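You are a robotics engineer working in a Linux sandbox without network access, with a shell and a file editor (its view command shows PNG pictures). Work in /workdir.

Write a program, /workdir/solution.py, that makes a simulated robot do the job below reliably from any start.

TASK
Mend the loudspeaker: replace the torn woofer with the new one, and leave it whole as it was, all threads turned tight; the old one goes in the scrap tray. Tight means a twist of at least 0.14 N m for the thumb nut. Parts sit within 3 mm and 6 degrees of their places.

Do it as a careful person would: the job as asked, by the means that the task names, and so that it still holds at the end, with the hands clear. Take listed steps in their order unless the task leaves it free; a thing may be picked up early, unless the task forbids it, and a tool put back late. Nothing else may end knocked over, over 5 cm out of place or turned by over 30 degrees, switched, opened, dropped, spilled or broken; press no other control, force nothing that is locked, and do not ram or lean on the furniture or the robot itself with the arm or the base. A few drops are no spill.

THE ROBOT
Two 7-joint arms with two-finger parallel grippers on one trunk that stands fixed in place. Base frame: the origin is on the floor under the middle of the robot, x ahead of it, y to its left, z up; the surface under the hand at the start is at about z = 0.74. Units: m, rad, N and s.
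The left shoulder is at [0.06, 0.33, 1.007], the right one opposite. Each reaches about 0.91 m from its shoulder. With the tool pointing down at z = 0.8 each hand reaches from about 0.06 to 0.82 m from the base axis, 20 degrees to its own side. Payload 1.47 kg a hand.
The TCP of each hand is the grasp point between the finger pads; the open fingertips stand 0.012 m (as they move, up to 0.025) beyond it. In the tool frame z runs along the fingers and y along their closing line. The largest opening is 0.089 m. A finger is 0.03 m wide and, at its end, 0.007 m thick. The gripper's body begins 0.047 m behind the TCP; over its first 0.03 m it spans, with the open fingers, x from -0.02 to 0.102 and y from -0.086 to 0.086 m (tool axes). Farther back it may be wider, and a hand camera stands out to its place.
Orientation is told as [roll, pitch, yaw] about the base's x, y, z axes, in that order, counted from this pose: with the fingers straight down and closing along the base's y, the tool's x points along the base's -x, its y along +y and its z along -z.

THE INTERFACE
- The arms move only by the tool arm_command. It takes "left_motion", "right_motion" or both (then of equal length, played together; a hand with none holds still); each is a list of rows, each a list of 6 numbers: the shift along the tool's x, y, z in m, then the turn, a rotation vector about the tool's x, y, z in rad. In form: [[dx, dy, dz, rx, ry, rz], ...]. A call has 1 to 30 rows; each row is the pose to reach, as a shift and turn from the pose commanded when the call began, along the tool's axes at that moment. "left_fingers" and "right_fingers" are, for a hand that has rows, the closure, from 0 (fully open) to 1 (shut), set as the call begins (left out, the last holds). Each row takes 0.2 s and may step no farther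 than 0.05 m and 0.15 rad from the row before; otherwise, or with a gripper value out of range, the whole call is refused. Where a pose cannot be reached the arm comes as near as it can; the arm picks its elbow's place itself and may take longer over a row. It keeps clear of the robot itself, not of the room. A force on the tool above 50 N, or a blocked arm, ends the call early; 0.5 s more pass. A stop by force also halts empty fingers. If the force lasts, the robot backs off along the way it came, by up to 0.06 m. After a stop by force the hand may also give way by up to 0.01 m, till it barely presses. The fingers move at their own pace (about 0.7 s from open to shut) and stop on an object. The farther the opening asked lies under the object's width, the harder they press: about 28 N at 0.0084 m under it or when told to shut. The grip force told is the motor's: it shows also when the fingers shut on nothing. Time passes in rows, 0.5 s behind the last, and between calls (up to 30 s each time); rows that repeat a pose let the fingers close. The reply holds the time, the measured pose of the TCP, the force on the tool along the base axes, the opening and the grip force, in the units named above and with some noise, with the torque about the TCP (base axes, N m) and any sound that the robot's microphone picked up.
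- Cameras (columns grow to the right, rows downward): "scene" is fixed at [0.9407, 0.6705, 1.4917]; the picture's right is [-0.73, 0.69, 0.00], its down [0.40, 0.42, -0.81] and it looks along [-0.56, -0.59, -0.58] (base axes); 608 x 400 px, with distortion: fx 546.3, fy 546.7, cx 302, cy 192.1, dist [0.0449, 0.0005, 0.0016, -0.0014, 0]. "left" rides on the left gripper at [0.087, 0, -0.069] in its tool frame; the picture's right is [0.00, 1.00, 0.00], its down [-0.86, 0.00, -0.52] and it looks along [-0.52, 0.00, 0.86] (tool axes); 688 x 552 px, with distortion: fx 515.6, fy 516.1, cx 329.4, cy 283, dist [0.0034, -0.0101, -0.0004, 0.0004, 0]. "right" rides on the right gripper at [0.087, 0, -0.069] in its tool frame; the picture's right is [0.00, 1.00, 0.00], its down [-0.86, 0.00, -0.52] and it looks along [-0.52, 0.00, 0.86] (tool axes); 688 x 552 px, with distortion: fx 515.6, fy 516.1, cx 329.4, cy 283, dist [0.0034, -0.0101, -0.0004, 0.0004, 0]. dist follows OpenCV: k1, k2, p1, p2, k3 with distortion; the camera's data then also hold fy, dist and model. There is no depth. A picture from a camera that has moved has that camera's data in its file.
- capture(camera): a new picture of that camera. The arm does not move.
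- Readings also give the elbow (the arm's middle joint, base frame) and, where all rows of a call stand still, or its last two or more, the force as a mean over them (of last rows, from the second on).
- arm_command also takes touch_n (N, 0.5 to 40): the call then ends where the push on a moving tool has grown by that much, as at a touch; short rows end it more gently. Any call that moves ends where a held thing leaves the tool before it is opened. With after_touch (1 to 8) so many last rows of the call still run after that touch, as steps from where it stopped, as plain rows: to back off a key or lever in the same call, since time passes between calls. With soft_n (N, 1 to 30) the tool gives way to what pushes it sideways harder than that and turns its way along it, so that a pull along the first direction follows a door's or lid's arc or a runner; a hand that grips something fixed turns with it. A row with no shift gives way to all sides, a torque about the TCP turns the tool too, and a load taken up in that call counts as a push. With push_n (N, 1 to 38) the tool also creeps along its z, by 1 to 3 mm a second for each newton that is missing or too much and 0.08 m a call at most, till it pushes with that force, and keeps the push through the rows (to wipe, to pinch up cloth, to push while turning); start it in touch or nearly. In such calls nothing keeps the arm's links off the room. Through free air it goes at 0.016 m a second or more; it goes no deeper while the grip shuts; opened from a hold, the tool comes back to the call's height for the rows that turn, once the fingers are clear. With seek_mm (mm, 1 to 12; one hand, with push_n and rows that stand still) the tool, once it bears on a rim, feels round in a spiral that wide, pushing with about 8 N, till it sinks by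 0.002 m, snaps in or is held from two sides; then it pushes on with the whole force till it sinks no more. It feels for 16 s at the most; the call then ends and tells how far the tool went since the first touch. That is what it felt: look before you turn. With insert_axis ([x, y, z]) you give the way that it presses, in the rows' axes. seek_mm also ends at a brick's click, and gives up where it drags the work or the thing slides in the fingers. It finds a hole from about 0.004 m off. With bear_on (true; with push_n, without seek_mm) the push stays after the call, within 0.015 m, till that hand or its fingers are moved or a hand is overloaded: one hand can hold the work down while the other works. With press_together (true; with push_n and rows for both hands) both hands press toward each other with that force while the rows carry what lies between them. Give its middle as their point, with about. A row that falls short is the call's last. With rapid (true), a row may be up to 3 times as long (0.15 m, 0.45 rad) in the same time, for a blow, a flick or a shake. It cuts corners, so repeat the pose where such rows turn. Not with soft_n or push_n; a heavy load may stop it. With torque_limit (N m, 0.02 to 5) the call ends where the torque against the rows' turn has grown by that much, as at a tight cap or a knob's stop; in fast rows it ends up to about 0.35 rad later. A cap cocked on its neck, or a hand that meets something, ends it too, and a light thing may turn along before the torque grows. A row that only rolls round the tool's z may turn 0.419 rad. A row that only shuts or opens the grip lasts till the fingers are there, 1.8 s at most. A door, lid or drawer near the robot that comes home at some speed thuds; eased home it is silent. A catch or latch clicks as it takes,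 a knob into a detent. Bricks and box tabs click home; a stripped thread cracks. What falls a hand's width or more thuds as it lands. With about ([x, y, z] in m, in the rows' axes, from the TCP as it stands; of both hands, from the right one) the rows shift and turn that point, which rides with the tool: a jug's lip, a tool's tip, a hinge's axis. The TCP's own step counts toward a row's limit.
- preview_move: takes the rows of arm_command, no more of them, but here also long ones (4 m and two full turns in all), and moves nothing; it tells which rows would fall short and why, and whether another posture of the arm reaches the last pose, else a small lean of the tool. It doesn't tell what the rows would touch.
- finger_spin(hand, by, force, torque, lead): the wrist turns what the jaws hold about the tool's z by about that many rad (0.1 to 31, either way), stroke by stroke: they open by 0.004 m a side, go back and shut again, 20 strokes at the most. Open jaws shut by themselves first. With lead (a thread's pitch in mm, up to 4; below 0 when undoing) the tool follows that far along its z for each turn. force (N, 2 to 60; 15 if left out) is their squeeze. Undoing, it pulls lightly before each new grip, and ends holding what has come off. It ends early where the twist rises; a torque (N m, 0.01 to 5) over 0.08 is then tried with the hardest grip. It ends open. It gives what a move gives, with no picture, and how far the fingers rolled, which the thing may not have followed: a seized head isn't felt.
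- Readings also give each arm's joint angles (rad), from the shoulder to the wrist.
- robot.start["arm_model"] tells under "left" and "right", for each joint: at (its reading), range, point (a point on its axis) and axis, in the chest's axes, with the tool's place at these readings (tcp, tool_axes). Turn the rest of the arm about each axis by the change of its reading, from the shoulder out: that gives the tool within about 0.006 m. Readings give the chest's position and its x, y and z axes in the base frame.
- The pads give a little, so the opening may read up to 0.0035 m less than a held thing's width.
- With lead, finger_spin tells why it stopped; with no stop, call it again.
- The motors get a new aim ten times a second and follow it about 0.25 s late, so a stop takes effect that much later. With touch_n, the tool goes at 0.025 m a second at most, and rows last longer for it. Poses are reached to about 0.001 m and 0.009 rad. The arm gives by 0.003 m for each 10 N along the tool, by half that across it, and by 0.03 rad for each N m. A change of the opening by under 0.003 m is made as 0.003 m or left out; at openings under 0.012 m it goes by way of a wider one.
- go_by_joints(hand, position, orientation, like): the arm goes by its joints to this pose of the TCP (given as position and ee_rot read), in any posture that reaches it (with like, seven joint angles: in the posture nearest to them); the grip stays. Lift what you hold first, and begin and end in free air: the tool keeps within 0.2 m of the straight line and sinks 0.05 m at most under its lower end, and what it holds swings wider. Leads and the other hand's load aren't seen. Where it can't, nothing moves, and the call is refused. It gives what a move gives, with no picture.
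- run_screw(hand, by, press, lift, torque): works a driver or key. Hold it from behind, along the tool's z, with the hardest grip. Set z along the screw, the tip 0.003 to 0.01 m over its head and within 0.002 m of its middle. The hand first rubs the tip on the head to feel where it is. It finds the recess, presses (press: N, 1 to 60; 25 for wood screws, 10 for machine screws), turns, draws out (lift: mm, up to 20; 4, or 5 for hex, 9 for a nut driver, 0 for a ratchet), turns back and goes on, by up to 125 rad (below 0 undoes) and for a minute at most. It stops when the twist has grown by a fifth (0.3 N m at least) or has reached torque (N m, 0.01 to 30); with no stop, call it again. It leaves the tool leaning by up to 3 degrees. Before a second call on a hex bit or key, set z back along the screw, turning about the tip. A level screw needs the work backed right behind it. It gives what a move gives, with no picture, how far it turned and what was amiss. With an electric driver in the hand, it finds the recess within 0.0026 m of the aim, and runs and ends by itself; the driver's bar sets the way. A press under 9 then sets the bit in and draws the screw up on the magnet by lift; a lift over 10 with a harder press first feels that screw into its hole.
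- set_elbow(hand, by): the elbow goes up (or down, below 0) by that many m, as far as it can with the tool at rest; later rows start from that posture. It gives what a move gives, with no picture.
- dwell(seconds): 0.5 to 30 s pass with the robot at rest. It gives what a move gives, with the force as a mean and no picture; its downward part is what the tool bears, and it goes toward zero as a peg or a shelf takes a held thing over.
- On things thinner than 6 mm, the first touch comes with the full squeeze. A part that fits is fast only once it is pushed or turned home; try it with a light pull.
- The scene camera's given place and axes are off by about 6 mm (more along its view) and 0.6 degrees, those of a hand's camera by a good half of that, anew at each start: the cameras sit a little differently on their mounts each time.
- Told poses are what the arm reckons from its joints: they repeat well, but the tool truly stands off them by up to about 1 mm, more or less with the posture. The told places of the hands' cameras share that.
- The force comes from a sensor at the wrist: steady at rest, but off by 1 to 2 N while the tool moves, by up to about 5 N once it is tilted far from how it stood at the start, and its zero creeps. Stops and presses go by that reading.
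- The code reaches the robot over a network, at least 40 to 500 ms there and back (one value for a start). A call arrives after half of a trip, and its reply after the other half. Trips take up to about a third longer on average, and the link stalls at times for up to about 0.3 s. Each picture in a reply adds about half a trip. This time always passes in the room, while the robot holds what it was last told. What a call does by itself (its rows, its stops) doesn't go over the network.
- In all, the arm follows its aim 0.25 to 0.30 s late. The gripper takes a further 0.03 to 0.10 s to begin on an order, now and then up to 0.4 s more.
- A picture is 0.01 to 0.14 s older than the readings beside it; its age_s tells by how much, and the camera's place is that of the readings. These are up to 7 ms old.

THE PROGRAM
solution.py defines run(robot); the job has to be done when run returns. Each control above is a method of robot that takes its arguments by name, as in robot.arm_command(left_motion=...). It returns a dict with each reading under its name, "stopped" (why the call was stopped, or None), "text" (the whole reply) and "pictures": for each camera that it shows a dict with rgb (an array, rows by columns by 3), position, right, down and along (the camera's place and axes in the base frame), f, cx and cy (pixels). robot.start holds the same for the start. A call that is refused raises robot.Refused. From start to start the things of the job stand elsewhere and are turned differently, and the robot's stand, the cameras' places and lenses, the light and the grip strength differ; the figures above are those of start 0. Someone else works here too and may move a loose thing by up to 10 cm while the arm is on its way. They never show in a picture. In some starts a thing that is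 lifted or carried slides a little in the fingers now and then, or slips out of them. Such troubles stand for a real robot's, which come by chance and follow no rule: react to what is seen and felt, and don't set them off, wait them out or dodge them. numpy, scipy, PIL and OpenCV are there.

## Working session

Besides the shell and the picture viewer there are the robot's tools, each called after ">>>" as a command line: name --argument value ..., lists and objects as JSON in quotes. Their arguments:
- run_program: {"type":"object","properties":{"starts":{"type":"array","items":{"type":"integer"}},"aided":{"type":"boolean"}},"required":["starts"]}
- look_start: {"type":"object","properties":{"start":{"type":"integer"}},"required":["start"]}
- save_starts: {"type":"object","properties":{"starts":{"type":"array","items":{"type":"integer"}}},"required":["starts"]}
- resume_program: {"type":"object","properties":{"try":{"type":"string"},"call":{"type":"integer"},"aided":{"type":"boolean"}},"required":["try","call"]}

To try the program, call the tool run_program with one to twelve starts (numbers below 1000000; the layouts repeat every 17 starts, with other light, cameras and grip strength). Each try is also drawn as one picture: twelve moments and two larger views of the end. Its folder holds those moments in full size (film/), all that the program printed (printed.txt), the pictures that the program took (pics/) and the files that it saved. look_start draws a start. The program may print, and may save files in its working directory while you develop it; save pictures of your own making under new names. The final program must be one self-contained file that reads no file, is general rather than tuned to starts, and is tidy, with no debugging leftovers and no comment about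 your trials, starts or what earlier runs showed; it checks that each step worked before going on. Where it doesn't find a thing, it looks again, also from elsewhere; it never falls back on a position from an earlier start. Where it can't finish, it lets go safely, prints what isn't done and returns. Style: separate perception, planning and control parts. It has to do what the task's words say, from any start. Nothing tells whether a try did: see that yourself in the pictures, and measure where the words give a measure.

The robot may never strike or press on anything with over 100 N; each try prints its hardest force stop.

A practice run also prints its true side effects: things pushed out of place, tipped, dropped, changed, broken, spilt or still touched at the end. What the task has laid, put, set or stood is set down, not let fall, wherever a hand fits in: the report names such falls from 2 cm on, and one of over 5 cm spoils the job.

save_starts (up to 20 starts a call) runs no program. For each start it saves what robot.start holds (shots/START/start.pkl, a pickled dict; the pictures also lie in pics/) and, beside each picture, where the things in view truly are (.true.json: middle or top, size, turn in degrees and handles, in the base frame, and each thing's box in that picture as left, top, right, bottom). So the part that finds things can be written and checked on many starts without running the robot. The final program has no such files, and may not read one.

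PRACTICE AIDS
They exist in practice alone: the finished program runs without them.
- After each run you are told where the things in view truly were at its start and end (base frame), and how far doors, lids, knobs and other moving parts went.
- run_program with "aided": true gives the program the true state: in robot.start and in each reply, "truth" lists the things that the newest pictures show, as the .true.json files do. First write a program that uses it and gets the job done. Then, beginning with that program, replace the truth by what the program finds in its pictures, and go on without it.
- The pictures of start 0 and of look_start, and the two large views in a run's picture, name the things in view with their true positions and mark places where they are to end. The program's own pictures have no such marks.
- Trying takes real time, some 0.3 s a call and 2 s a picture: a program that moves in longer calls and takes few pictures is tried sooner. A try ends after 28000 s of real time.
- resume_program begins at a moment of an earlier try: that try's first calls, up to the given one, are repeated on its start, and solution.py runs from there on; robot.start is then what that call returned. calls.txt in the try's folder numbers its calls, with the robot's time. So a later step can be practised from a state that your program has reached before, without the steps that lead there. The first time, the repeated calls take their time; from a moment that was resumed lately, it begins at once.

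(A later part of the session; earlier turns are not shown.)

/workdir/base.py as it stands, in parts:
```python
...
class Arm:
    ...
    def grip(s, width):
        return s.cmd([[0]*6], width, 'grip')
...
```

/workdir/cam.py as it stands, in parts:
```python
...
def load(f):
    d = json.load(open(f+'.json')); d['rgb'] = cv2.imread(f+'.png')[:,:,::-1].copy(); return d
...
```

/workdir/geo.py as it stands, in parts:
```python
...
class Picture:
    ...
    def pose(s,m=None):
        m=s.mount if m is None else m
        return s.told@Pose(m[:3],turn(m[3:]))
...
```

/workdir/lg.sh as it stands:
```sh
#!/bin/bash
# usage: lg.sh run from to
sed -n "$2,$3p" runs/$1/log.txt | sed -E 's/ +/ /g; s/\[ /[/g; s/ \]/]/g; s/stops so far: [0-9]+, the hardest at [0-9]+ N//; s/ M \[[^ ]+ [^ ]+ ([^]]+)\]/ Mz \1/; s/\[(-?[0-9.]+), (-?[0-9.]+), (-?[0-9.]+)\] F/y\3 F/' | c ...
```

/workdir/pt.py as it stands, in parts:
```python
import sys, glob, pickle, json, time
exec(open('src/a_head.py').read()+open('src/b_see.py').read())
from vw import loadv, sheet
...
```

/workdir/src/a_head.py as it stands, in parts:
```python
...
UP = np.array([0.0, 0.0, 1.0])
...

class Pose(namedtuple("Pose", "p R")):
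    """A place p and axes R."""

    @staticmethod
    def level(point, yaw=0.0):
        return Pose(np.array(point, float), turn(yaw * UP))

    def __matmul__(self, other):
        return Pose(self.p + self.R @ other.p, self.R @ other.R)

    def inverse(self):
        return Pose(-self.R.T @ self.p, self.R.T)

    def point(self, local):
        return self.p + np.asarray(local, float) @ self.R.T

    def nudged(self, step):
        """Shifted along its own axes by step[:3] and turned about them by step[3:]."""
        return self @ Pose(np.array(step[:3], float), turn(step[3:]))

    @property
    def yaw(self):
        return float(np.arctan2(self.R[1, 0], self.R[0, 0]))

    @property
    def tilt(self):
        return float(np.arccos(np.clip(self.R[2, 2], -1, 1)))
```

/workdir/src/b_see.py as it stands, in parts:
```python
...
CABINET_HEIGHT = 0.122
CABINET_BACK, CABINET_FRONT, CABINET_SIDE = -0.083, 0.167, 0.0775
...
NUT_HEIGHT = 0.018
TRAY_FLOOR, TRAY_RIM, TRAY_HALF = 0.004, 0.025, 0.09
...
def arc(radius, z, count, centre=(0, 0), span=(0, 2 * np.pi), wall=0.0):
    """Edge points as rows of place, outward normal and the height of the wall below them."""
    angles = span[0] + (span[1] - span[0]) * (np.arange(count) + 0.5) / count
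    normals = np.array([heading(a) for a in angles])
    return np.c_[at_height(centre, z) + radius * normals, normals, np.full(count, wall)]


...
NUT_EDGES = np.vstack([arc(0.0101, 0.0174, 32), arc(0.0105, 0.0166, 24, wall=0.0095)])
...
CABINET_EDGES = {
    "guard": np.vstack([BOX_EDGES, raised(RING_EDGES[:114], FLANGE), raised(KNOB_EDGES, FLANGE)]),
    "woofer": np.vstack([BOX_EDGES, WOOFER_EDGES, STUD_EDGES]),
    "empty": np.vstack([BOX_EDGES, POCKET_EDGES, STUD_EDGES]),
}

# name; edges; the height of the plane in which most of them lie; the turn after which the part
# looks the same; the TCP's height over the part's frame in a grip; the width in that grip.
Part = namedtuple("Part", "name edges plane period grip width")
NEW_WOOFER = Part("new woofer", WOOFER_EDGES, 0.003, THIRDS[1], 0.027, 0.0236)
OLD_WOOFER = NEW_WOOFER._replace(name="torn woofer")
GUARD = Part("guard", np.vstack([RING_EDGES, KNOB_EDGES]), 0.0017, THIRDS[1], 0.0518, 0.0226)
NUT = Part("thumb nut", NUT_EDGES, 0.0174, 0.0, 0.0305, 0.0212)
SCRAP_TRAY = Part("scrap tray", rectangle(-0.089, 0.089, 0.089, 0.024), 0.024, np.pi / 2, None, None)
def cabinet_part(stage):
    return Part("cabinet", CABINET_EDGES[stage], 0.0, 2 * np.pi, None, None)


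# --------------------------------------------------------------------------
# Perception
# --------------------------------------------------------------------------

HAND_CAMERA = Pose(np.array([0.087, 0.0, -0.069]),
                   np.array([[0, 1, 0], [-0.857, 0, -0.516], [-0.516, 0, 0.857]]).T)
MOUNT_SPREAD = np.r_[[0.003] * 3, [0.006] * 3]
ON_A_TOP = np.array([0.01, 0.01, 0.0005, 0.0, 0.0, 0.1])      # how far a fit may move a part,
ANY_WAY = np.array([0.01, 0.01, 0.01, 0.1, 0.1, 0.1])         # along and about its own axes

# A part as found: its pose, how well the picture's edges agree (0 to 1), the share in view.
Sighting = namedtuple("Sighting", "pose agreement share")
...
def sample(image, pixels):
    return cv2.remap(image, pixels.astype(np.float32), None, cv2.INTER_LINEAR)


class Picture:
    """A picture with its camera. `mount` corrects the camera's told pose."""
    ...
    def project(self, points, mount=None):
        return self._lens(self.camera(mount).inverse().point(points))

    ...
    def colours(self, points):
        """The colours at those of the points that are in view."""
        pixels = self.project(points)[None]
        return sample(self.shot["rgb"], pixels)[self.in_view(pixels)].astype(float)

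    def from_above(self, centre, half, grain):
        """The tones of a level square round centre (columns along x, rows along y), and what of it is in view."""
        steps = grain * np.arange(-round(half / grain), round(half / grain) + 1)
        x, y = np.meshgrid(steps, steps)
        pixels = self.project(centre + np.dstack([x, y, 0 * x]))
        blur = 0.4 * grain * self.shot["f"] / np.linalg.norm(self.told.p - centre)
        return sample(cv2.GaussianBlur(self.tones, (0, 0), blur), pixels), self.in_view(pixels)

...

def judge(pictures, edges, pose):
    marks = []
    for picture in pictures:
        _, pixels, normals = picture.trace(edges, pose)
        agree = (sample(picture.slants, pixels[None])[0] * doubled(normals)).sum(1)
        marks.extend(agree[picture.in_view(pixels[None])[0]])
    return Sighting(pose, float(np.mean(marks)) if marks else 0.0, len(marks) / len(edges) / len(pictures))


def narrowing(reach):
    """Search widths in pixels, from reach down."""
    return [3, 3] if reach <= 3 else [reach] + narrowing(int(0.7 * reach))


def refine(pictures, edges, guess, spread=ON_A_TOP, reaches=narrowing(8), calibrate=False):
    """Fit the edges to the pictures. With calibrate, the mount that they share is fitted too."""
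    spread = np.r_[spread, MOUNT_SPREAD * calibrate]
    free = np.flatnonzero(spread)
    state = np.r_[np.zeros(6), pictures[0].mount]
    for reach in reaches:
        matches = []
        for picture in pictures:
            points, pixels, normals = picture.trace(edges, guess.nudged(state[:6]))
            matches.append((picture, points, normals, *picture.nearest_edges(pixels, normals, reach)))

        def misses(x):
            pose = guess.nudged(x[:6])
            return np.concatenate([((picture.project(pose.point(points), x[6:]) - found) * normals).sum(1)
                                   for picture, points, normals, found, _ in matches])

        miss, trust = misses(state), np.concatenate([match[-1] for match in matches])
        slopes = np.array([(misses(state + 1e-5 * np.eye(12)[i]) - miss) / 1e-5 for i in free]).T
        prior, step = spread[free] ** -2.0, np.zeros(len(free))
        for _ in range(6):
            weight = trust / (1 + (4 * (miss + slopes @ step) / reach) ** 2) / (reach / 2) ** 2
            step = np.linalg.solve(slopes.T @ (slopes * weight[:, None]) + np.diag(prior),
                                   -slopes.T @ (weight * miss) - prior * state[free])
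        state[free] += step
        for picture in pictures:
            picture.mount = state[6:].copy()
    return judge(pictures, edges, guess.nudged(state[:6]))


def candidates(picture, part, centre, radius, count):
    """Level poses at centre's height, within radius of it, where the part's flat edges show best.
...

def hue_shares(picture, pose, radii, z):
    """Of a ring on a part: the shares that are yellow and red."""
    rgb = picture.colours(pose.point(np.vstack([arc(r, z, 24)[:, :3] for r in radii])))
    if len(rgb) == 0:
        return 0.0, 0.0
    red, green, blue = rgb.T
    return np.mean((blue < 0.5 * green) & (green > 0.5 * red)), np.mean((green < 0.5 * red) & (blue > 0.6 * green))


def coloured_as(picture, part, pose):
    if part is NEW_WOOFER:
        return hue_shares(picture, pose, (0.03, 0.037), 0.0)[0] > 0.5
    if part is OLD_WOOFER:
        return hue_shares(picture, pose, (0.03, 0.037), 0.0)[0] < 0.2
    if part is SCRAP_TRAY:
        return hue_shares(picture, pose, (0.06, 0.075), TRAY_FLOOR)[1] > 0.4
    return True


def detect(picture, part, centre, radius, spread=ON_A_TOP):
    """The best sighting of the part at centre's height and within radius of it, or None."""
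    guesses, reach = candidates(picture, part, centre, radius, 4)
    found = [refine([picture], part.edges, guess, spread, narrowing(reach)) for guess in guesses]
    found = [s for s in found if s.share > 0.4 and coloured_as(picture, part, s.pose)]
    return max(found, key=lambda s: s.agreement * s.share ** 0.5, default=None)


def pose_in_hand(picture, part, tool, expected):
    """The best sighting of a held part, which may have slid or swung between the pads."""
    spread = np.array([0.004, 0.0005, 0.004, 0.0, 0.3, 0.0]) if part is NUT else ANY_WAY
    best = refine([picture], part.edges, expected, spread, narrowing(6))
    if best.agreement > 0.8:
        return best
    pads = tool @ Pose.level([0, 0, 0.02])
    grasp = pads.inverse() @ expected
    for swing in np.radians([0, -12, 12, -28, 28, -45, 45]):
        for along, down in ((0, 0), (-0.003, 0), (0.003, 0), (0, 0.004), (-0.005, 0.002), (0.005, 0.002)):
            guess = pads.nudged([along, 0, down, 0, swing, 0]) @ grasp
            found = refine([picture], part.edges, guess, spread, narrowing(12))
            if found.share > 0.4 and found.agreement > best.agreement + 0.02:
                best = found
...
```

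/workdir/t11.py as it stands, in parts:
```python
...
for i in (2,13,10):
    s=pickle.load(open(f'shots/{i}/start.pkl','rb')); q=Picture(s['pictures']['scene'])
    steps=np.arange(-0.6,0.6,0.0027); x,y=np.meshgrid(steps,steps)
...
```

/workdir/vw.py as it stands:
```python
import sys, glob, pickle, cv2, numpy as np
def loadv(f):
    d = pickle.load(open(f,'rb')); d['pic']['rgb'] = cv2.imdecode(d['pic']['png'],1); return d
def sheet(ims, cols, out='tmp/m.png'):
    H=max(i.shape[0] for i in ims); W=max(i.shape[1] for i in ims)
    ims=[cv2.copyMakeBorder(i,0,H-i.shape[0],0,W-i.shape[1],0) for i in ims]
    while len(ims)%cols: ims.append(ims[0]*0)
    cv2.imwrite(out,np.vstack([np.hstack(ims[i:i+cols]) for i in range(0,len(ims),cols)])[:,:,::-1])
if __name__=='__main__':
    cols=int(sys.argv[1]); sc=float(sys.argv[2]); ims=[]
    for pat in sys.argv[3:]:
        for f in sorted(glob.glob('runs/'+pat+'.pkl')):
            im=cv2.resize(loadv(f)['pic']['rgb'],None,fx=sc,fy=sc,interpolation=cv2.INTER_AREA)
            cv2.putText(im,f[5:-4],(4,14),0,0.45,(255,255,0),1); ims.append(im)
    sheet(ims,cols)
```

```bash
cd /workdir; cat > lay.py <<'E'
import pickle,json,glob
import numpy as np
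np.set_printoptions(precision=3,suppress=True)
def layout(i):
    T={}
    for f in glob.glob(f'shots/{i}/pics/*.true.json'):
        for t in json.load(open(f))['things']:
            if 'centre' in t: T[t['name']]=t
            elif t['name'] not in T: t['centre']=t['top']; T[t['name']]=t
    t=T['speaker cabinet']; a=np.radians(t['yaw']); c=np.array(t['centre'][:2])-0.042*np.array([np.cos(a),np.sin(a)])
    return T,c
if __name__=='__main__':
  for i in range(17):
    T,c=layout(i)
    g=lambda n:(T[n]['centre'][:2],T[n]['yaw']) if n in T else None
    d=lambda p:round(float(np.hypot(p[0]-.06,p[1]-.33)),3)
    dr=lambda p:round(float(np.hypot(p[0]-.06,p[1]+.33)),3)
    print(i,'axis',c,T['speaker cabinet']['yaw'],d(c),dr(c),'| new',g('new woofer'),d(T['new woofer']['centre']),'| scrap',g('scrap tray'),d(T['scrap tray']['centre']),dr(T['scrap tray']['centre']), set(T)-{'speaker cabinet','new woofer','scrap tray','wire guard','thumb nut','torn woofer','blue spares tray'} or '')
E
python3 lay.py; ./lg.sh 006_start0 230 330 175; cat runs/006_start0/printed.txt | tail -5; ls runs/006_start0 | grep -v pkl
```

```text
0 axis [0.618 0.169] -78.0 0.581 0.749 | new ([0.425, 0.396], -119.0) 0.371 | scrap ([0.516, -0.178], -69.0) 0.683 0.481 
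1 axis [0.518 0.092] -127.0 0.517 0.623 | new ([0.429, 0.358], -93.0) 0.37 | scrap ([0.413, -0.266], -78.0) 0.693 0.359 
2 axis [0.536 0.224] -103.0 0.488 0.731 | new ([0.572, 0.431], -90.0) 0.522 | scrap ([0.542, -0.094], -79.0) 0.642 0.537 
3 axis [0.553 0.118] -79.0 0.537 0.666 | new ([0.525, 0.349], -111.0) 0.465 | scrap ([0.566, -0.199], -83.0) 0.732 0.523 
4 axis [0.522 0.21 ] -113.0 0.478 0.711 | new ([0.507, 0.42], -96.0) 0.456 | scrap ([0.541, -0.144], -113.0) 0.675 0.516 
5 axis [0.6   0.129] -76.0 0.576 0.708 | new ([0.428, 0.401], -74.0) 0.375 | scrap ([0.392, -0.197], -128.0) 0.623 0.358 
6 axis [0.577 0.134] -140.0 0.553 0.695 | new ([0.523, 0.391], -119.0) 0.467 | scrap ([0.458, -0.178], -94.0) 0.645 0.426 
7 axis [0.623 0.201] -116.0 0.578 0.774 | new ([0.325, 0.321], -83.0) 0.265 | scrap ([0.341, -0.163], -63.0) 0.567 0.327 
8 axis [0.636 0.073] -71.0 0.631 0.703 | new ([0.489, 0.369], -109.0) 0.431 | scrap ([0.412, -0.243], -87.0) 0.672 0.363 
9 axis [0.497 0.103] -115.0 0.492 0.615 | new ([0.441, 0.366], -85.0) 0.383 | scrap ([0.425, -0.256], -85.0) 0.69 0.372 
10 axis [0.355 0.111] -60.0 0.367 0.531 | new ([0.355, 0.341], -102.0) 0.295 | scrap ([0.364, -0.213], -87.0) 0.622 0.326 
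11 axis [0.606 0.19 ] -108.0 0.564 0.754 | new ([0.522, 0.446], -99.0) 0.476 | scrap ([0.558, -0.136], -86.0) 0.682 0.534 
12 axis [0.618 0.067] -108.0 0.617 0.685 | new ([0.455, 0.317], -109.0) 0.395 | scrap ([0.5, -0.247], -92.0) 0.726 0.448 
13 axis [0.609 0.072] -84.0 0.606 0.68 | new ([0.538, 0.304], -64.0) 0.479 | scrap ([0.646, -0.276], -105.0) 0.843 0.588 
14 axis [0.558 0.185] -69.0 0.519 0.717 | new ([0.441, 0.467], -70.0) 0.405 | scrap ([0.43, -0.188], -101.0) 0.637 0.396 
15 axis [0.714 0.253] -136.0 0.659 0.876 | new ([0.48, 0.474], -88.0) 0.444 | scrap ([0.579, -0.061], -58.0) 0.65 0.585 
16 axis [0.53  0.173] -92.0 0.496 0.689 | new ([0.463, 0.379], -71.0) 0.406 | scrap ([0.575, -0.179], -88.0) 0.724 0.537 
move [0.6138 0.1668 0.98] t 361.4 p [0.6142 0.1657 0.9796] y0.757 F [0.4 -0.1 0.3] Mz -0.01 w 0.0888 0.0 q7 -2.211 
 snap 38 noguard
roll -1.80 t 363.3 p [0.615 0.1662 0.9802] y2.557 F [0.1 0.2 -0.1] Mz 0. w 0.0888 0.0 q7 -0.489 
move [0.6138 0.1668 0.98] t 364.6 p [0.6137 0.1666 0.9801] y2.859 F [0.2 0.1 0.] Mz -0.01 w 0.0888 0.1 q7 -0.209 
 snap 39 noguard
roll -1.80 t 366.5 p [0.6138 0.1664 0.9798] y-1.628 F [-0.2 0.1 0.2] Mz 0. w 0.0888 0.0 q7 1.47 
move [0.6138 0.1668 0.98] t 367.8 p [0.6138 0.167 0.9796] y-1.328 F [-0.1 -0.3 0.] Mz -0.01 w 0.0888 0.0 q7 1.738 
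 snap 40 noguard
roll 2.84 t 370.1 p [0.6141 0.1663 0.9796] y2.11 F [0.3 -0.1 -0.2] Mz -0.01 w 0.0888 0.1 q7 -0.908 
move [0.6138 0.1668 0.98] t 371.3 p [0.6134 0.1668 0.9796] y1.812 F [0.2 -0.1 -0.4] Mz 0. w 0.034 0.0 q7 -1.189 
move [0.6138 0.1668 0.929] t 372.6 p [0.614 0.1667 0.9288] y1.813 F [0.2 0.1 -0.3] Mz -0.01 w 0.034 0.0 q7 -1.216 
 snap 41 aboveold
move [0.6138 0.1668 0.889] t 375.1 p [0.6137 0.1669 0.8888] y1.813 F [0.2 0.1 0.2] Mz -0.02 w 0.034 0.0 q7 -1.232 
grip t 376.4 p [0.6135 0.1669 0.8889] y1.813 F [0.46 0.1 0.38] Mz -0.02 w 0.024 28.2 q7 -1.232 
 snap 42 gripold
move [0.6138 0.1668 0.909] t 378.5 p [0.6139 0.1668 0.9087] y1.813 F [0.3 -0.1 -4.5] Mz 0. w 0.024 27.4 q7 -1.22 
 snap 43 liftold
 true torn woofer [([0.616, 0.16, 0.863], -76.0, 0)]
move [0.6138 0.1668 0.985] t 381.0 p [0.6146 0.1668 0.9851] y1.812 F [0.1 0.1 -4.7] Mz -0.02 w 0.024 28.0 q7 -1.199 
 snap 44 heldold
move [0.516 -0.178 0.985] t 384.6 p [0.516 -0.178 0.9864] y2.302 F [0.5 0. -4.7] Mz -0.01 w 0.024 28.3 q7 -0.094 
 snap 45 carryold
move [0.516 -0.178 0.833] t 387.1 p [0.5157 -0.1782 0.8333] y2.3 F [0.3 0.1 -4.8] Mz 0. w 0.024 27.8 q7 -0.185 
 snap 46 lowold
move [0.516 -0.178 0.821] t 390.2 p [0.516 -0.1784 0.8269] y2.3 F [0.5 -0.4 -2.4] Mz -0.02 w 0.024 28.0 q7 -0.185 stopped in row 11 (left hand): the force on the tool changed 
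grip t 391.2 p [0.516 -0.1784 0.8269] y2.3 F [0.23 -0.1 -0.52] Mz -0.02 w 0.0336 0.1 q7 -0.185 
move [0.516 -0.178 0.877] t 392.3 p [0.5158 -0.1774 0.8766] y2.3 F [0.1 -0.1 -0.4] Mz -0.01 w 0.0336 0.1 q7 -0.168 
 snap 47 putold
 true torn woofer [([0.521, -0.184, 0.781], -48.0, 0)]
move [0.516 -0.178 0.98] t 394.6 p [0.5161 -0.1773 0.9794] y2.3 F [0.3 -0.3 0.3] Mz -0.01 w 0.0336 0.0 q7 -0.106 
 snap 48 intray
move [0.6138 0.1668 0.98] t 398.2 p [0.6137 0.1663 0.9791] y2.3 F [0.3 -0.3 0.1] Mz -0.01 w 0.0336 0.0 q7 -0.726 
roll 1.25 t 399.6 p [0.6135 0.167 0.9796] y1.049 F [0.3 0. 0.1] Mz -0.02 w 0.0336 0.1 q7 -1.927 
move [0.6138 0.1668 0.98] t 400.9 p [0.6137 0.1671 0.9795] y0.754 F [0.2 0. 0.1] Mz 0. w 0.0884 0.1 q7 -2.208 
 snap 49 empty
roll -1.80 t 402.8 p [0.6137 0.1667 0.9786] y2.555 F [0.3 -0.3 -0.6] Mz -0.01 w 0.0884 0.0 q7 -0.48 
move [0.6138 0.1668 0.98] t 404.9 p [0.6138 0.168 0.9791] y2.854 F [0.2 -0.1 0.1] Mz -0.01 w 0.0884 0.0 q7 -0.211 
 snap 50 empty
roll -1.80 t 407.0 p [0.6138 0.1671 0.9795] y-1.627 F [-0.1 0. 0.] Mz -0.01 w 0.0884 0.0 q7 1.482 
move [0.6138 0.1668 0.98] t 408.3 p [0.6137 0.1678 0.9786] y-1.323 F [0.2 -0.1 0.2] Mz -0.01 w 0.0884 0.1 q7 1.752 
 snap 51 empty
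roll 1.80 t 410.2 p [0.6137 0.1677 0.9801] y-3.133 F [0.6 -0.4 0.1] Mz -0.01 w 0.0884 0.0 q7 0.073 
move [0.6138 0.1668 0.93] t 411.4 p [0.6132 0.1676 0.9294] y2.856 F [0.5 -0.3 0.5] Mz 0. w 0.0884 0.1 q7 -0.218 
 snap 52 empty
move [0.6138 0.1668 0.98] t 412.8 p [0.6134 0.1678 0.9791] y2.855 F [0. -0.7 -0.1] Mz -0.01 w 0.0884 0.0 q7 -0.206 
move [0.4284 0.4021 0.98] t 415.8 p [0.4284 0.4021 0.9791] y-2.95 F [0.5 -0.4 0.1] Mz -0.01 w 0.0884 0.2 q7 0.332 
 snap 53 newfar
roll 1.80 t 418.6 p [0.428 0.4026 0.9797] y1.536 F [0.2 -0.1 0.] Mz -0.01 w 0.0884 0.1 q7 -1.204 
move [0.4284 0.4021 0.93] t 419.8 p [0.4274 0.4017 0.9295] y1.236 F [0.3 -0.1 0.2] Mz -0.01 w 0.0884 0.1 q7 -1.449 
 snap 54 new
roll -1.80 t 421.8 p [0.4275 0.4026 0.9292] y3.041 F [0.5 -0.3 0.3] Mz -0.01 w 0.0884 0.0 q7 0.101 
move [0.4284 0.4021 0.93] t 423.0 p [0.4277 0.4026 0.9295] y-2.95 F [-0.3 0. 0.] Mz -0.02 w 0.0884 0.0 q7 0.349 
 snap 55 new
roll -1.80 t 424.9 p [0.4276 0.402 0.9293] y-1.143 F [0.4 -0.1 -0.4] Mz -0.01 w 0.0884 0.1 q7 1.993 
move [0.4284 0.4021 0.93] t 426.2 p [0.4277 0.4028 0.9294] y-0.845 F [0.3 -0.3 0.] Mz 0. w 0.0884 0.1 q7 2.269 
 snap 56 new
 true new woofer [([0.425, 0.396, 0.781], -119.0, 0)]
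roll 1.98 t 428.1 p [0.4278 0.4023 0.9294] y-2.826 F [0.3 -0.1 0.] Mz -0.01 w 0.0884 0.0 q7 0.466 
move [0.4284 0.4021 0.93] t 429.4 p [0.4277 0.4028 0.9291] y-3.119 F [0.3 0. 0.] Mz 0. w 0.0344 0.1 q7 0.197 
move [0.4284 0.4021 0.867] t 430.5 p [0.4272 0.4029 0.8667] y-3.119 F [0. -0.1 0.] Mz 0.01 w 0.0344 0.1 q7 0.168 
move [0.4293 0.4015 0.8672] t 431.3 p [0.4285 0.402 0.8668] y-3.119 F [0.3 -0.1 -0.1] Mz 0. w 0.0344 0.0 q7 0.169 
 snap 57 abovenew
move [0.4284 0.4021 0.827] t 433.8 p [0.4275 0.4026 0.8262] y-3.119 F [0.3 -0.1 -0.1] Mz -0.01 w 0.0344 0.0 q7 0.077 
grip t 435.1 p [0.4276 0.4019 0.8263] y-3.122 F [0.29 -1. 0.05] Mz -0.02 w 0.0236 28.4 q7 0.073 
 snap 58 gripnew
move [0.4284 0.4021 0.847] t 437.2 p [0.4273 0.402 0.8464] y-3.122 F [0.3 0. -4.6] Mz -0.01 w 0.0236 28.0 q7 0.138 
 snap 59 liftnew
 true new woofer [([0.425, 0.396, 0.802], -119.0, 0)]
move [0.4284 0.4021 0.985] t 439.1 p [0.4274 0.4027 0.9849] y-3.122 F [0.3 0.1 -4.5] Mz -0.01 w 0.0236 28.1 q7 0.202 
 snap 60 heldnew
roll -0.45 t 440.4 p [0.4273 0.4026 0.9837] y-2.676 F [-0.2 -0.4 -5.1] Mz -0.01 w 0.0236 28.3 q7 0.595 
move [0.6138 0.1668 0.985] t 442.7 p [0.6139 0.1679 0.9841] y-2.374 F [0.5 0.1 -4.3] Mz -0.01 w 0.0236 27.8 q7 0.86 
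 snap 61 overnew
 true new woofer [([0.617, 0.162, 0.938], -76.0, 0)]
move [0.6138 0.1668 0.906] t 446.7 p [0.6133 0.1674 0.9051] y-2.375 F [0.3 0.1 -4.5] Mz 0. w 0.0236 27.5 q7 0.827 
move [0.6143 0.1662 0.9067] t 447.6 p [0.614 0.1665 0.9054] y-2.375 F [0.4 0. -4.5] Mz -0.01 w 0.0236 27.9 q7 0.829 
move [0.6141 0.1664 0.9072] t 448.5 p [0.6138 0.1667 0.9062] y-2.375 F [0.4 0.1 -4.4] Mz -0.01 w 0.0236 27.9 q7 0.829 
 snap 62 hovernew
 true new woofer [([0.617, 0.161, 0.861], -76.0, 0)]
 true speaker cabinet [([0.624, 0.126, 0.807], -76.0, 0)]
move [0.6141 0.1664 0.8872] t 452.2 p [0.6134 0.1666 0.8947] y-2.368 F [0.1 -1.1 -4.8] Mz 0.06 w 0.0236 28.5 q7 0.827 stopped in row 14 (left hand): the force on the tool chan
 snap 63 downnew
 true new woofer [([0.616, 0.16, 0.85], -76.0, 1)]
seek t 470.1 p [0.6126 0.1661 0.8875] y-2.346 F [-0.62 -0.06 2.69] Mz 0.17 w 0.0236 27.6 q7 0.86 ['the left tool went since the first touch: [-0.001, 0.0002, -0.0009]']
 snap 64 seeknew
 true new woofer [([0.615, 0.16, 0.843], -76.0, 0)]
grip t 472.3 p [0.6126 0.1661 0.8877] y-2.346 F [0.46 -0.26 -0.75] Mz 0. w 0.034 0.0 q7 0.862 
move [0.6126 0.1661 0.9477] t 473.3 p [0.6107 0.1668 0.9426] y-2.382 F [0.2 0.1 -0.5] Mz -0.01 w 0.034 0.1 q7 0.859 
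 snap 65 putnew
 true new woofer [([0.615, 0.16, 0.843], -76.0, 0)]
roll 2.25 t 475.4 p [0.6113 0.1666 0.9435] y1.644 F [0.2 -0.1 -0.1] Mz -0.01 w 0.034 0.1 q7 -1.295 
move [0.6138 0.1668 0.98] t 476.7 p [0.6128 0.1672 0.9749] y1.349 F [0.4 0. -0.3] Mz 0. w 0.0888 0.0 q7 -1.576 
 snap 66 newin
roll -2.70 t 479.0 p [0.6125 0.1675 0.9749] y-2.234 F [0.3 -0.1 0.5] Mz -0.02 w 0.0888 0.0 q7 1.011 
move [0.6138 0.1668 0.98] t 480.3 p [0.6122 0.1673 0.975] y-1.932 F [0.3 0. -0.2] Mz 0. w 0.0888 0.0 q7 1.3 
 snap 67 newin
roll 2.24 t 482.4 p [0.6127 0.1669 0.9753] y2.101 F [0.4 0.3 0.] Mz -0.01 w 0.0888 0.0 q7 -0.846 
move [0.42 0.08 0.98] t 484.4 p [0.417 0.0815 0.9766] y1.808 F [-0.1 -0.4 0.] Mz -0.02 w 0.0888 0.1 q7 -0.71 
 snap 68 guardfar
move [0.4193 0.0808 0.98] t 486.0 p [0.4176 0.083 0.9764] y1.808 F [0.2 -0.1 0.] Mz -0.01 w 0.0336 0.0 q7 -0.714 
move [0.4193 0.0808 0.8318] t 487.5 p [0.4168 0.0819 0.8285] y1.808 F [0.2 -0.4 0.2] Mz -0.01 w 0.0336 0.1 q7 -0.759 
calls.txt
film
film.png
log.txt
pics
printed.txt
solution.py
```

```bash
cd /workdir; ls runs/006_start0/pics | head -8; ls runs/006_start0/pics | wc -l; cat runs/006_start0/pics/$(ls runs/006_start0/pics | grep json | sed -n 5p); echo; head -12 runs/006_start0/calls.txt; df -h . | tail -1; du -sh runs; cat t9.py | head -60
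```

```text
000_left.json
000_left.png
000_right.json
000_right.png
000_scene.json
000_scene.png
004_left.json
004_left.png
178
{"position": [0.9407, 0.6705, 1.4917], "right": [-0.7259, 0.6878, 0.0], "down": [0.3998, 0.4219, -0.8137], "along": [-0.5597, -0.5907, -0.5812], "f": 546.3, "cx": 302.0, "cy": 192.1, "fy": 546.7, "dist": [0.0449, 0.0005, 0.0016, -0.0014, 0], "model": "radial", "age_s": 0.056}
1 3.1 s arm_command
2 6.3 s go_by_joints
3 6.4 s capture
4 6.7 s capture
5 8.7 s arm_command
6 9.9 s arm_command
7 10.1 s capture
8 12.7 s arm_command
9 12.8 s capture
10 16.4 s go_by_joints
11 16.5 s capture
12 18.7 s arm_command
/dev/vda        252G  2.3G   79G   3% /
851M	runs
from pt import *
M=pickle.load(open('tmp/mounts.pkl','rb')); ims=[]; rows=[]
for f in sorted(glob.glob('runs/006_start*/v*.pkl')):
    if not any(k in f for k in('nutparked','findnut','nonuts','guardin','abovenut')): continue
    d=loadv(f); s=int(f.split('start')[1].split('/')[0])
    p=Picture(d['pic'],M[s],d['w'])
    for t,tilt in true_poses(d['truth'],'thumb nut'):
        if judge([p],NUT.edges,t).share<0.95 or t.p[2]<0.85: continue
        c=t.p+[0.008,-0.006,0]
        if tilt>10: c[2]=0.862
        r=detect(p,NUT,c,0.02,np.array([.005,.005,.0002,0,0,0]))
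        if r is None: print(f,'none'); continue
        col=p.colours(r.pose.point(np.vstack([arc(k,0.018,12)[:,:3] for k in(0.001,0.004,0.007)])))
        m=np.median(col,0); l=np.log(col+20).mean(1)
        rows.append((tilt,1000*apart(r.pose.p,t.p),r.agreement,m[2]/m[0],m[1]/m[0],m[0],np.median(l[12:])-np.median(l[:12]),f[9:-4]))
for r in sorted(rows,key=lambda r:(r[0]>10,-r[2])): 
    if r[0]>10 or r[1]>1.8 or r[2]<0.62 or r[3]>0.35: print('%3d e%5.1f a%.2f b/r %.2f g/r %.2f r %3d hole %.2f %s'%r)
g=np.array([r[:7] for r in rows if r[0]<=10]); print(len(g),np.percentile(g,[0,5,50,95,100],axis=0))
```

```bash
cd /workdir; python3 - <<'E'
import cv2,glob,numpy as np
from vw import sheet
ims=[]
for i in range(17):
    f=sorted(glob.glob(f'shots/{i}/pics/*scene.png'))[0]
    im=cv2.resize(cv2.imread(f)[:,:,::-1],None,fx=0.5,fy=0.5,interpolation=cv2.INTER_AREA); cv2.putText(im,str(i),(4,14),0,0.5,(255,255,0),1); ims.append(im)
sheet(ims,5)
E
```

```text
(no output)
```

View /workdir/tmp/m.png

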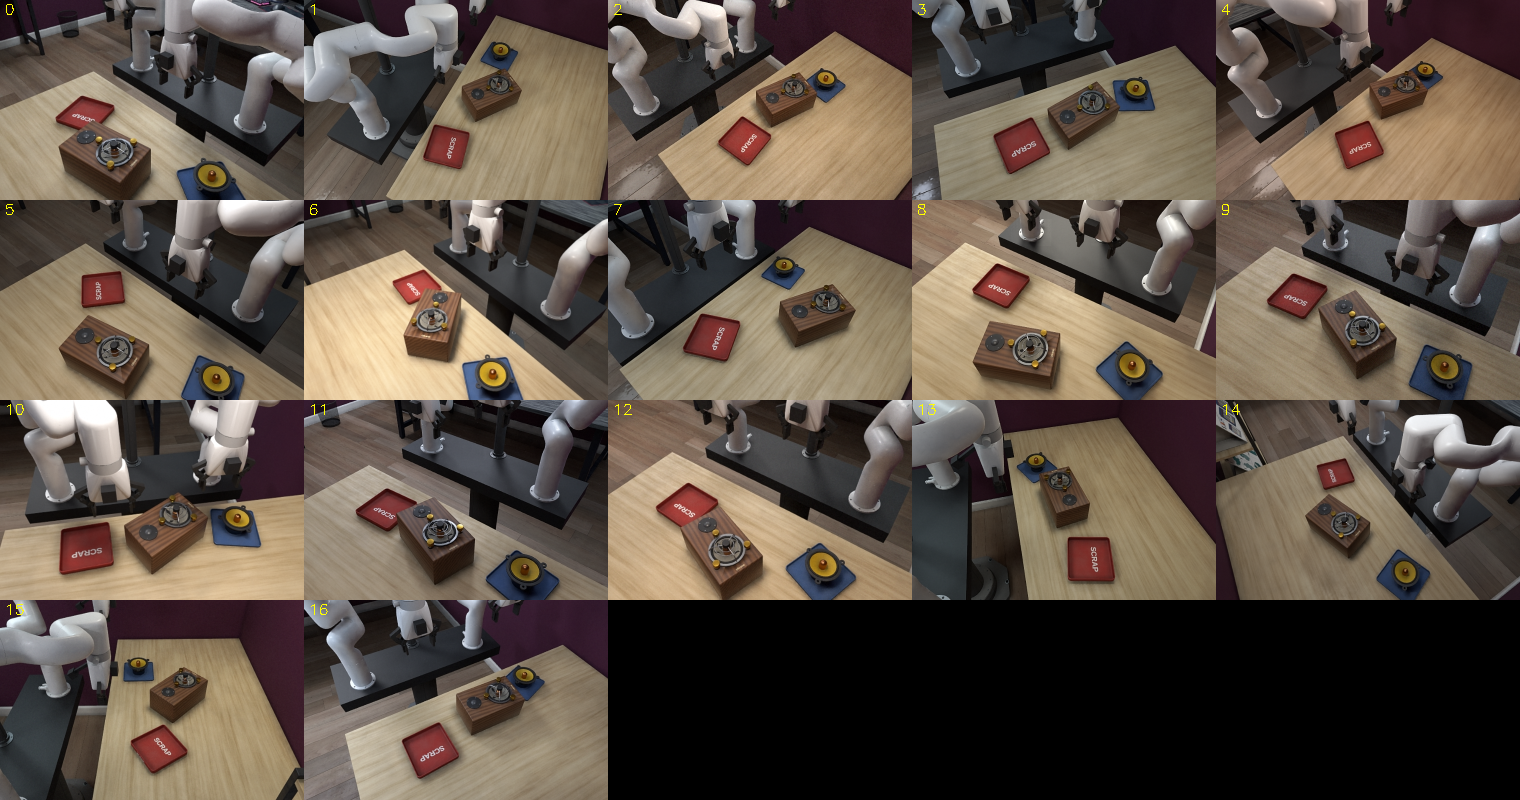

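```bash
cd /workdir; python3 - <<'E'
s=open('src/b_see.py').read()
i=s.index('def hue_shares')
s=s[:i]+'''def hue_shares(picture, pose, radii, z):
    """Of a ring on a part: the shares that are yellow and red."""
    rgb = picture.colours(pose.point(np.vstack([arc(r, z, 24)[:, :3] for r in radii])))
    if len(rgb) == 0:
        return 0.0, 0.0
    red, green, blue = rgb.T
    return np.mean((blue < 0.5 * green) & (green > 0.5 * red)), np.mean((green < 0.5 * red) & (blue > 0.6 * green))


def is_brass(rgb):
    red, green, blue = np.moveaxis(np.asarray(rgb, float), -1, 0)
    return (blue < 0.48 * red) & (blue < 0.7 * green) & (green < 0.95 * red)


def coloured_as(picture, part, pose):
    if part is NEW_WOOFER:
        return hue_shares(picture, pose, (0.03, 0.037), 0.0)[0] > 0.5
    if part is OLD_WOOFER:
        return hue_shares(picture, pose, (0.03, 0.037), 0.0)[0] < 0.2
    if part is SCRAP_TRAY:
        return hue_shares(picture, pose, (0.06, 0.075), TRAY_FLOOR)[1] > 0.4
    if part is NUT:
        top = picture.colours(pose.point(arc(0.007, NUT_HEIGHT, 24)[:, :3]))
        return is_brass(top).sum() > 0.5 * len(top)
    return True


def ranked(sightings):
    return sorted((s for s in sightings if s.share > 0.35), key=lambda s: -s.agreement * s.share ** 0.5)


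def detect(picture, part, centre, radius):
    """Sightings of the part at about centre's height and within radius of it, the best first."""
    guesses, reach = candidates(picture, part, centre, radius, 4)
    found = ranked(refine([picture], part.edges, guess, part.spread(0.002), narrowing(reach)) for guess in guesses)
    return [s for s in found if coloured_as(picture, part, s.pose)]


def pose_in_hand(picture, part, hand, expected):
    """The best sighting of a held part, which may have slid or swung between the pads."""
    spread = np.array([0.004, 0.0005, 0.004, 0.0, 0.3, 0.0]) if part is NUT else ANY_WAY
    best = refine([picture], part.edges, expected, spread, narrowing(6))
    if best.agreement > 0.8:
        return best
    pads = hand.nudged([0, 0, -PADS, 0, 0, 0])
    grasp = pads.inverse() @ expected
    others = ranked(refine([picture], part.edges, pads.nudged([along, 0, -down, 0, swing, 0]) @ grasp,
                           spread, narrowing(12))
                    for swing in np.radians([0, -12, 12, -28, 28, -45, 45])
                    for along, down in ((0, 0), (-0.003, 0), (0.003, 0), (0, 0.004), (-0.005, 0.002), (0.005, 0.002)))
    return others[0] if others and others[0].agreement > best.agreement + 0.08 else best


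class TableMap:
    """Where round the cabinet the pictures have shown bare table top."""

    HALF, GRAIN = 0.5, 0.005

    def __init__(self, cabinet):
        self.cabinet = cabinet
        self.centre = cabinet.p - CABINET_HEIGHT * UP
        steps = self.GRAIN * np.arange(-round(self.HALF / self.GRAIN), round(self.HALF / self.GRAIN) + 1)
        x, y = np.meshgrid(steps, steps)
        self.points = self.centre + np.dstack([x, y, 0 * x])
        self.bare = np.zeros(x.shape, bool)

    def add(self, picture):
        tones, seen = picture.from_above(self.centre, self.HALF, self.GRAIN)
        gap = from_cabinet(self.cabinet, self.points)
        beside = seen & (gap > 0.03) & (gap < 0.25) & (self.points[..., 0] > self.centre[0] - 0.08)
        if beside.sum() > 500:
            lighter = beside & (tones[..., 0] >= np.median(tones[beside][:, 0]))
            self.bare |= seen & (np.abs(tones - np.median(tones[lighter], axis=0)) < [0.55, 0.15, 0.07]).all(2)

    def clear_places(self, radius):
        """The points that have nothing but bare table within radius."""
        bare = cv2.medianBlur(np.pad(self.bare, 2).astype(np.uint8), 3)
        return self.points[cv2.distanceTransform(bare, cv2.DIST_L2, 5)[2:-2, 2:-2] * self.GRAIN > radius]
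'''
s=s.replace('''# name; edges; the height of the plane in which most of them lie; the turn after which the part
# looks the same; the TCP's height over the part's frame in a grip; the width in that grip.
Part = namedtuple("Part", "name edges plane period grip width")
NEW_WOOFER''','''
class Part(namedtuple("Part", "name edges plane period grip width")):
    """A kind of thing.

    plane is the height at which most of its edges lie, period the turn after which it looks the
    same, grip the TCP's height over its frame when it is held, width the opening in that grip.
    """

    def spread(self, rise, lean=0.0):
        """How far a fit may move it, along and about its own axes."""
        return np.array([0.01, 0.01, rise, lean, lean, 0.1 * (self.period > 0)])


NEW_WOOFER''')
s=s.replace('''NUT = Part("thumb nut", NUT_EDGES, 0.0174, 0.0, 0.0305, 0.0212)''','''NUT = Part("thumb nut", NUT_EDGES, 0.0174, 0.0, 0.032, 0.0212)''')
s=s.replace('THIRDS[1], 0.027, 0.0236)','THIRDS[1], 0.026, 0.0236)')
s=s.replace('''    return Part("cabinet", CABINET_EDGES[stage], 0.0, 2 * np.pi, None, None)
''','''    return Part("cabinet", CABINET_EDGES[stage], 0.0, 2 * np.pi, None, None)


def from_cabinet(cabinet, points):
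    """How far points lie outside the cabinet's outline (below 0: inside it)."""
    local = cabinet.inverse().point(points)
    along = np.maximum(CABINET_BACK - local[..., 0], local[..., 0] - CABINET_FRONT)
    return outside(along, np.abs(local[..., 1]) - CABINET_SIDE)
''')
s=s.replace('''ON_A_TOP = np.array([0.01, 0.01, 0.0005, 0.0, 0.0, 0.1])      # how far a fit may move a part,
ANY_WAY = np.array([0.01, 0.01, 0.01, 0.1, 0.1, 0.1])         # along and about its own axes
''','''ANY_WAY = np.array([0.01, 0.01, 0.01, 0.1, 0.1, 0.1])
PADS = 0.02                 # how far beyond the TCP the pads pinch
''')
s=s.replace('def refine(pictures, edges, guess, spread=ON_A_TOP, reaches=narrowing(8), calibrate=False):','def refine(pictures, edges, guess, spread, reaches, calibrate=False):')
open('src/b_see.py','w').write(s)
s=open('src/a_head.py').read()
s=s.replace('''class Pose(''','''def outside(dx, dy):
    """Distance from a rectangle, given how far a point lies beyond its sides (below 0: inside it)."""
    return np.hypot(np.maximum(dx, 0), np.maximum(dy, 0)) + np.minimum(np.maximum(dx, dy), 0)


class Pose(''')
open('src/a_head.py','w').write(s)
E
cat > t12.py <<'E'
from pt import *
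from lay import layout
ims=[]
def show(m,pic,text):
    im=sample(pic.shot['rgb'],pic.project(m.points)).copy()
    im[m.bare]=im[m.bare]*0.6+[0,100,0]
    P=m.clear_places(0.085); ij=((P-m.points[0,0])/m.GRAIN).round().astype(int); im[ij[:,1],ij[:,0]]=(80,80,255)
    cv2.putText(im,text,(4,14),0,0.45,(255,255,0),1); ims.append(im)
for i in range(17):
    T,c=layout(i); cab=Pose.level([*c,0.862],np.radians(T['speaker cabinet']['yaw']))
    pic=Picture(pickle.load(open(f'shots/{i}/start.pkl','rb'))['pictures']['scene'])
    m=TableMap(cab); m.add(pic); show(m,pic,str(i))
for i in (0,1,2,7,9,10,14,16):
    T,c=layout(i); cab=Pose.level([*c,0.862],np.radians(T['speaker cabinet']['yaw']))
    for f in sorted(glob.glob(f'runs/006_start{i}/v*survey.pkl'))[:2]+glob.glob(f'runs/006_start{i}/v005*'):
        d=loadv(f); pic=Picture(d['pic'],None,d['w']); m=TableMap(cab); m.add(pic); show(m,pic,'h%d'%i)
sheet(ims,8)
E
python3 t12.py
```

```text
(no output)
```

View /workdir/tmp/m.png

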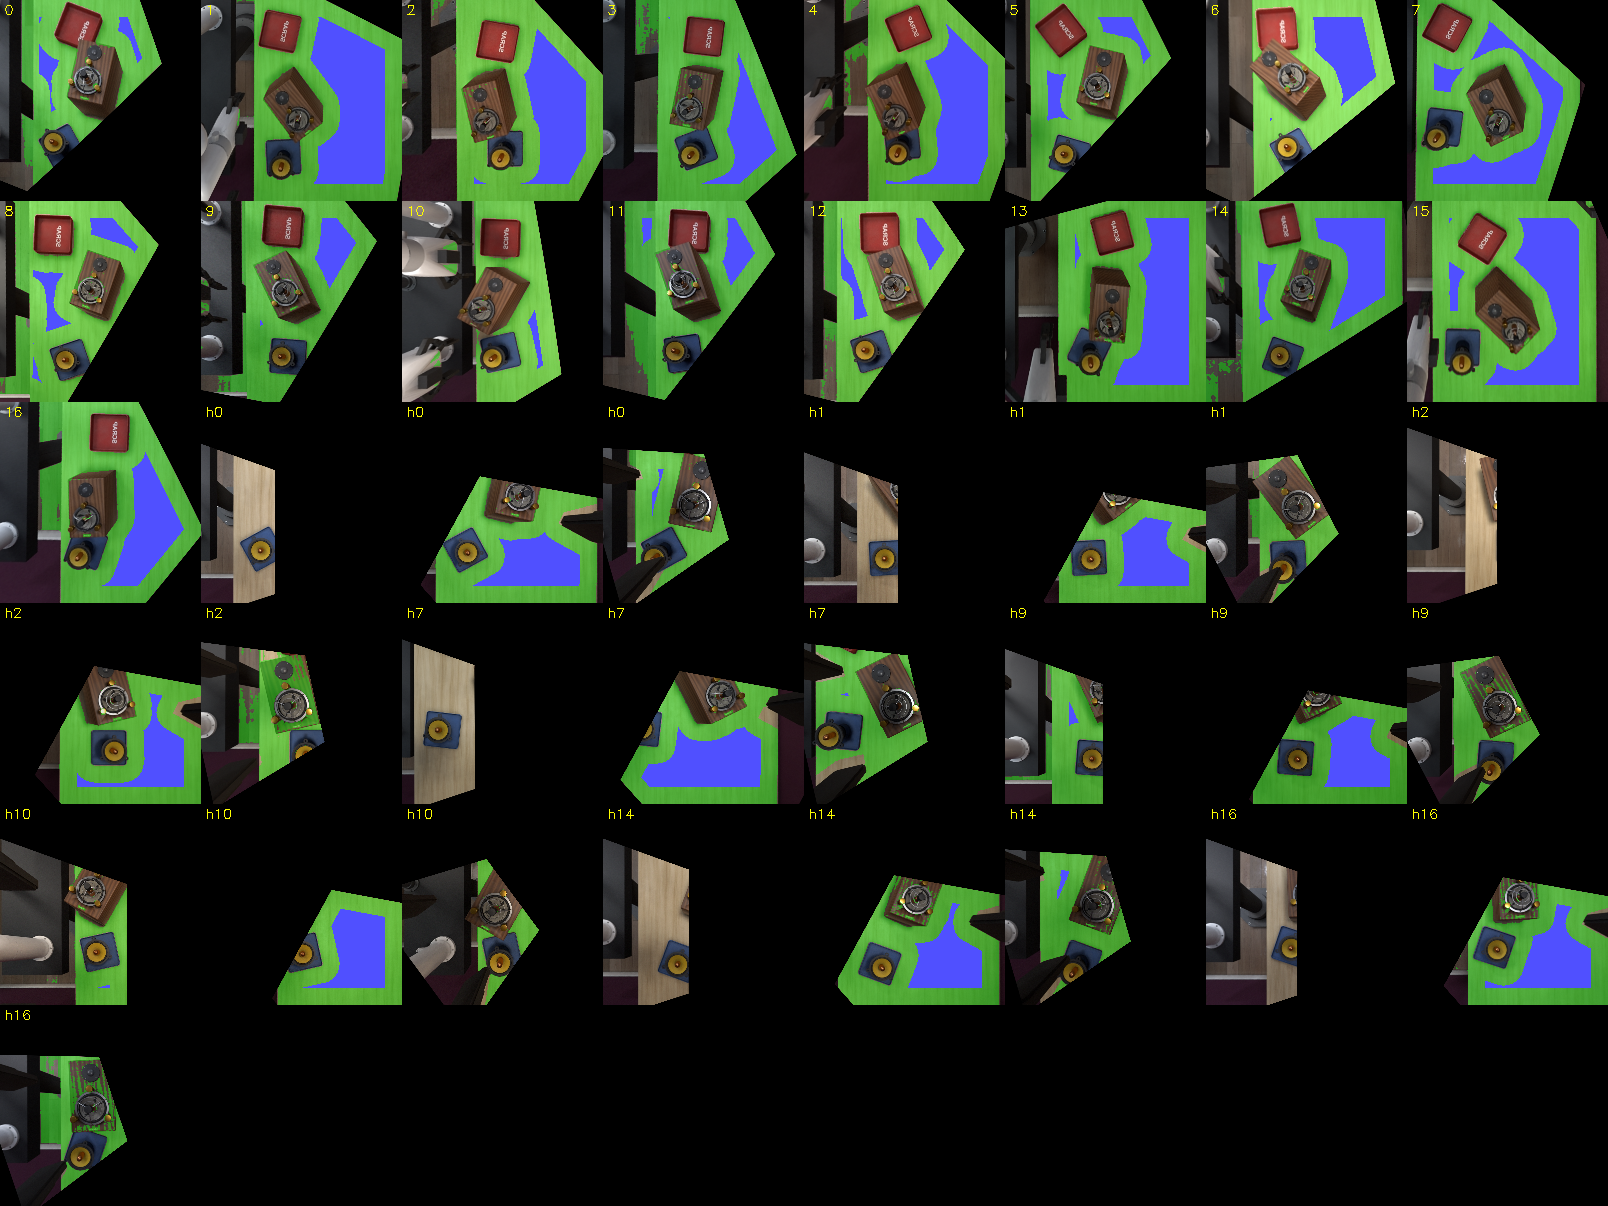

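```bash
cd /workdir; python3 - <<'E'
s=open('src/b_see.py').read()
i=s.index('    def add(self, picture):')
s=s[:i]+'''    def add(self, picture):
        """Bare table is coloured like the ground beside the cabinet, and joined to it without an edge."""
        tones, seen = picture.from_above(self.centre, self.HALF, self.GRAIN)
        gap = from_cabinet(self.cabinet, self.points)
        beside = seen & (gap > 0.03) & (gap < 0.2) & (self.points[..., 0] > self.centre[0])
        if beside.sum() < 200:
            return
        lighter = beside & (tones[..., 0] >= np.median(tones[beside][:, 0]))
        alike = (np.abs(tones - np.median(tones[lighter], axis=0)) < [0.5, 0.15, 0.07]).all(2)
        even = cv2.morphologyEx(tones[..., 0], cv2.MORPH_GRADIENT, np.ones((3, 3))) < 0.14
        _, patches = cv2.connectedComponents((seen & alike & even).astype(np.uint8), connectivity=4)
        self.bare |= (patches > 0) & np.isin(patches, patches[beside])

    def clear_places(self, radius):
        """The points that have nothing but bare table within radius."""
        bare = cv2.medianBlur(np.pad(self.bare, 2).astype(np.uint8), 3)
        return self.points[cv2.distanceTransform(bare, cv2.DIST_L2, 5)[2:-2, 2:-2] * self.GRAIN > radius]
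'''
open('src/b_see.py','w').write(s)
E
sed -i 's/clear_places(0.085)/clear_places(0.08)/; s/\[:2\]+glob/[1:2]+glob/; s/sheet(ims,8)/sheet(ims,7)/' t12.py; python3 t12.py
```

```text
(no output)
```

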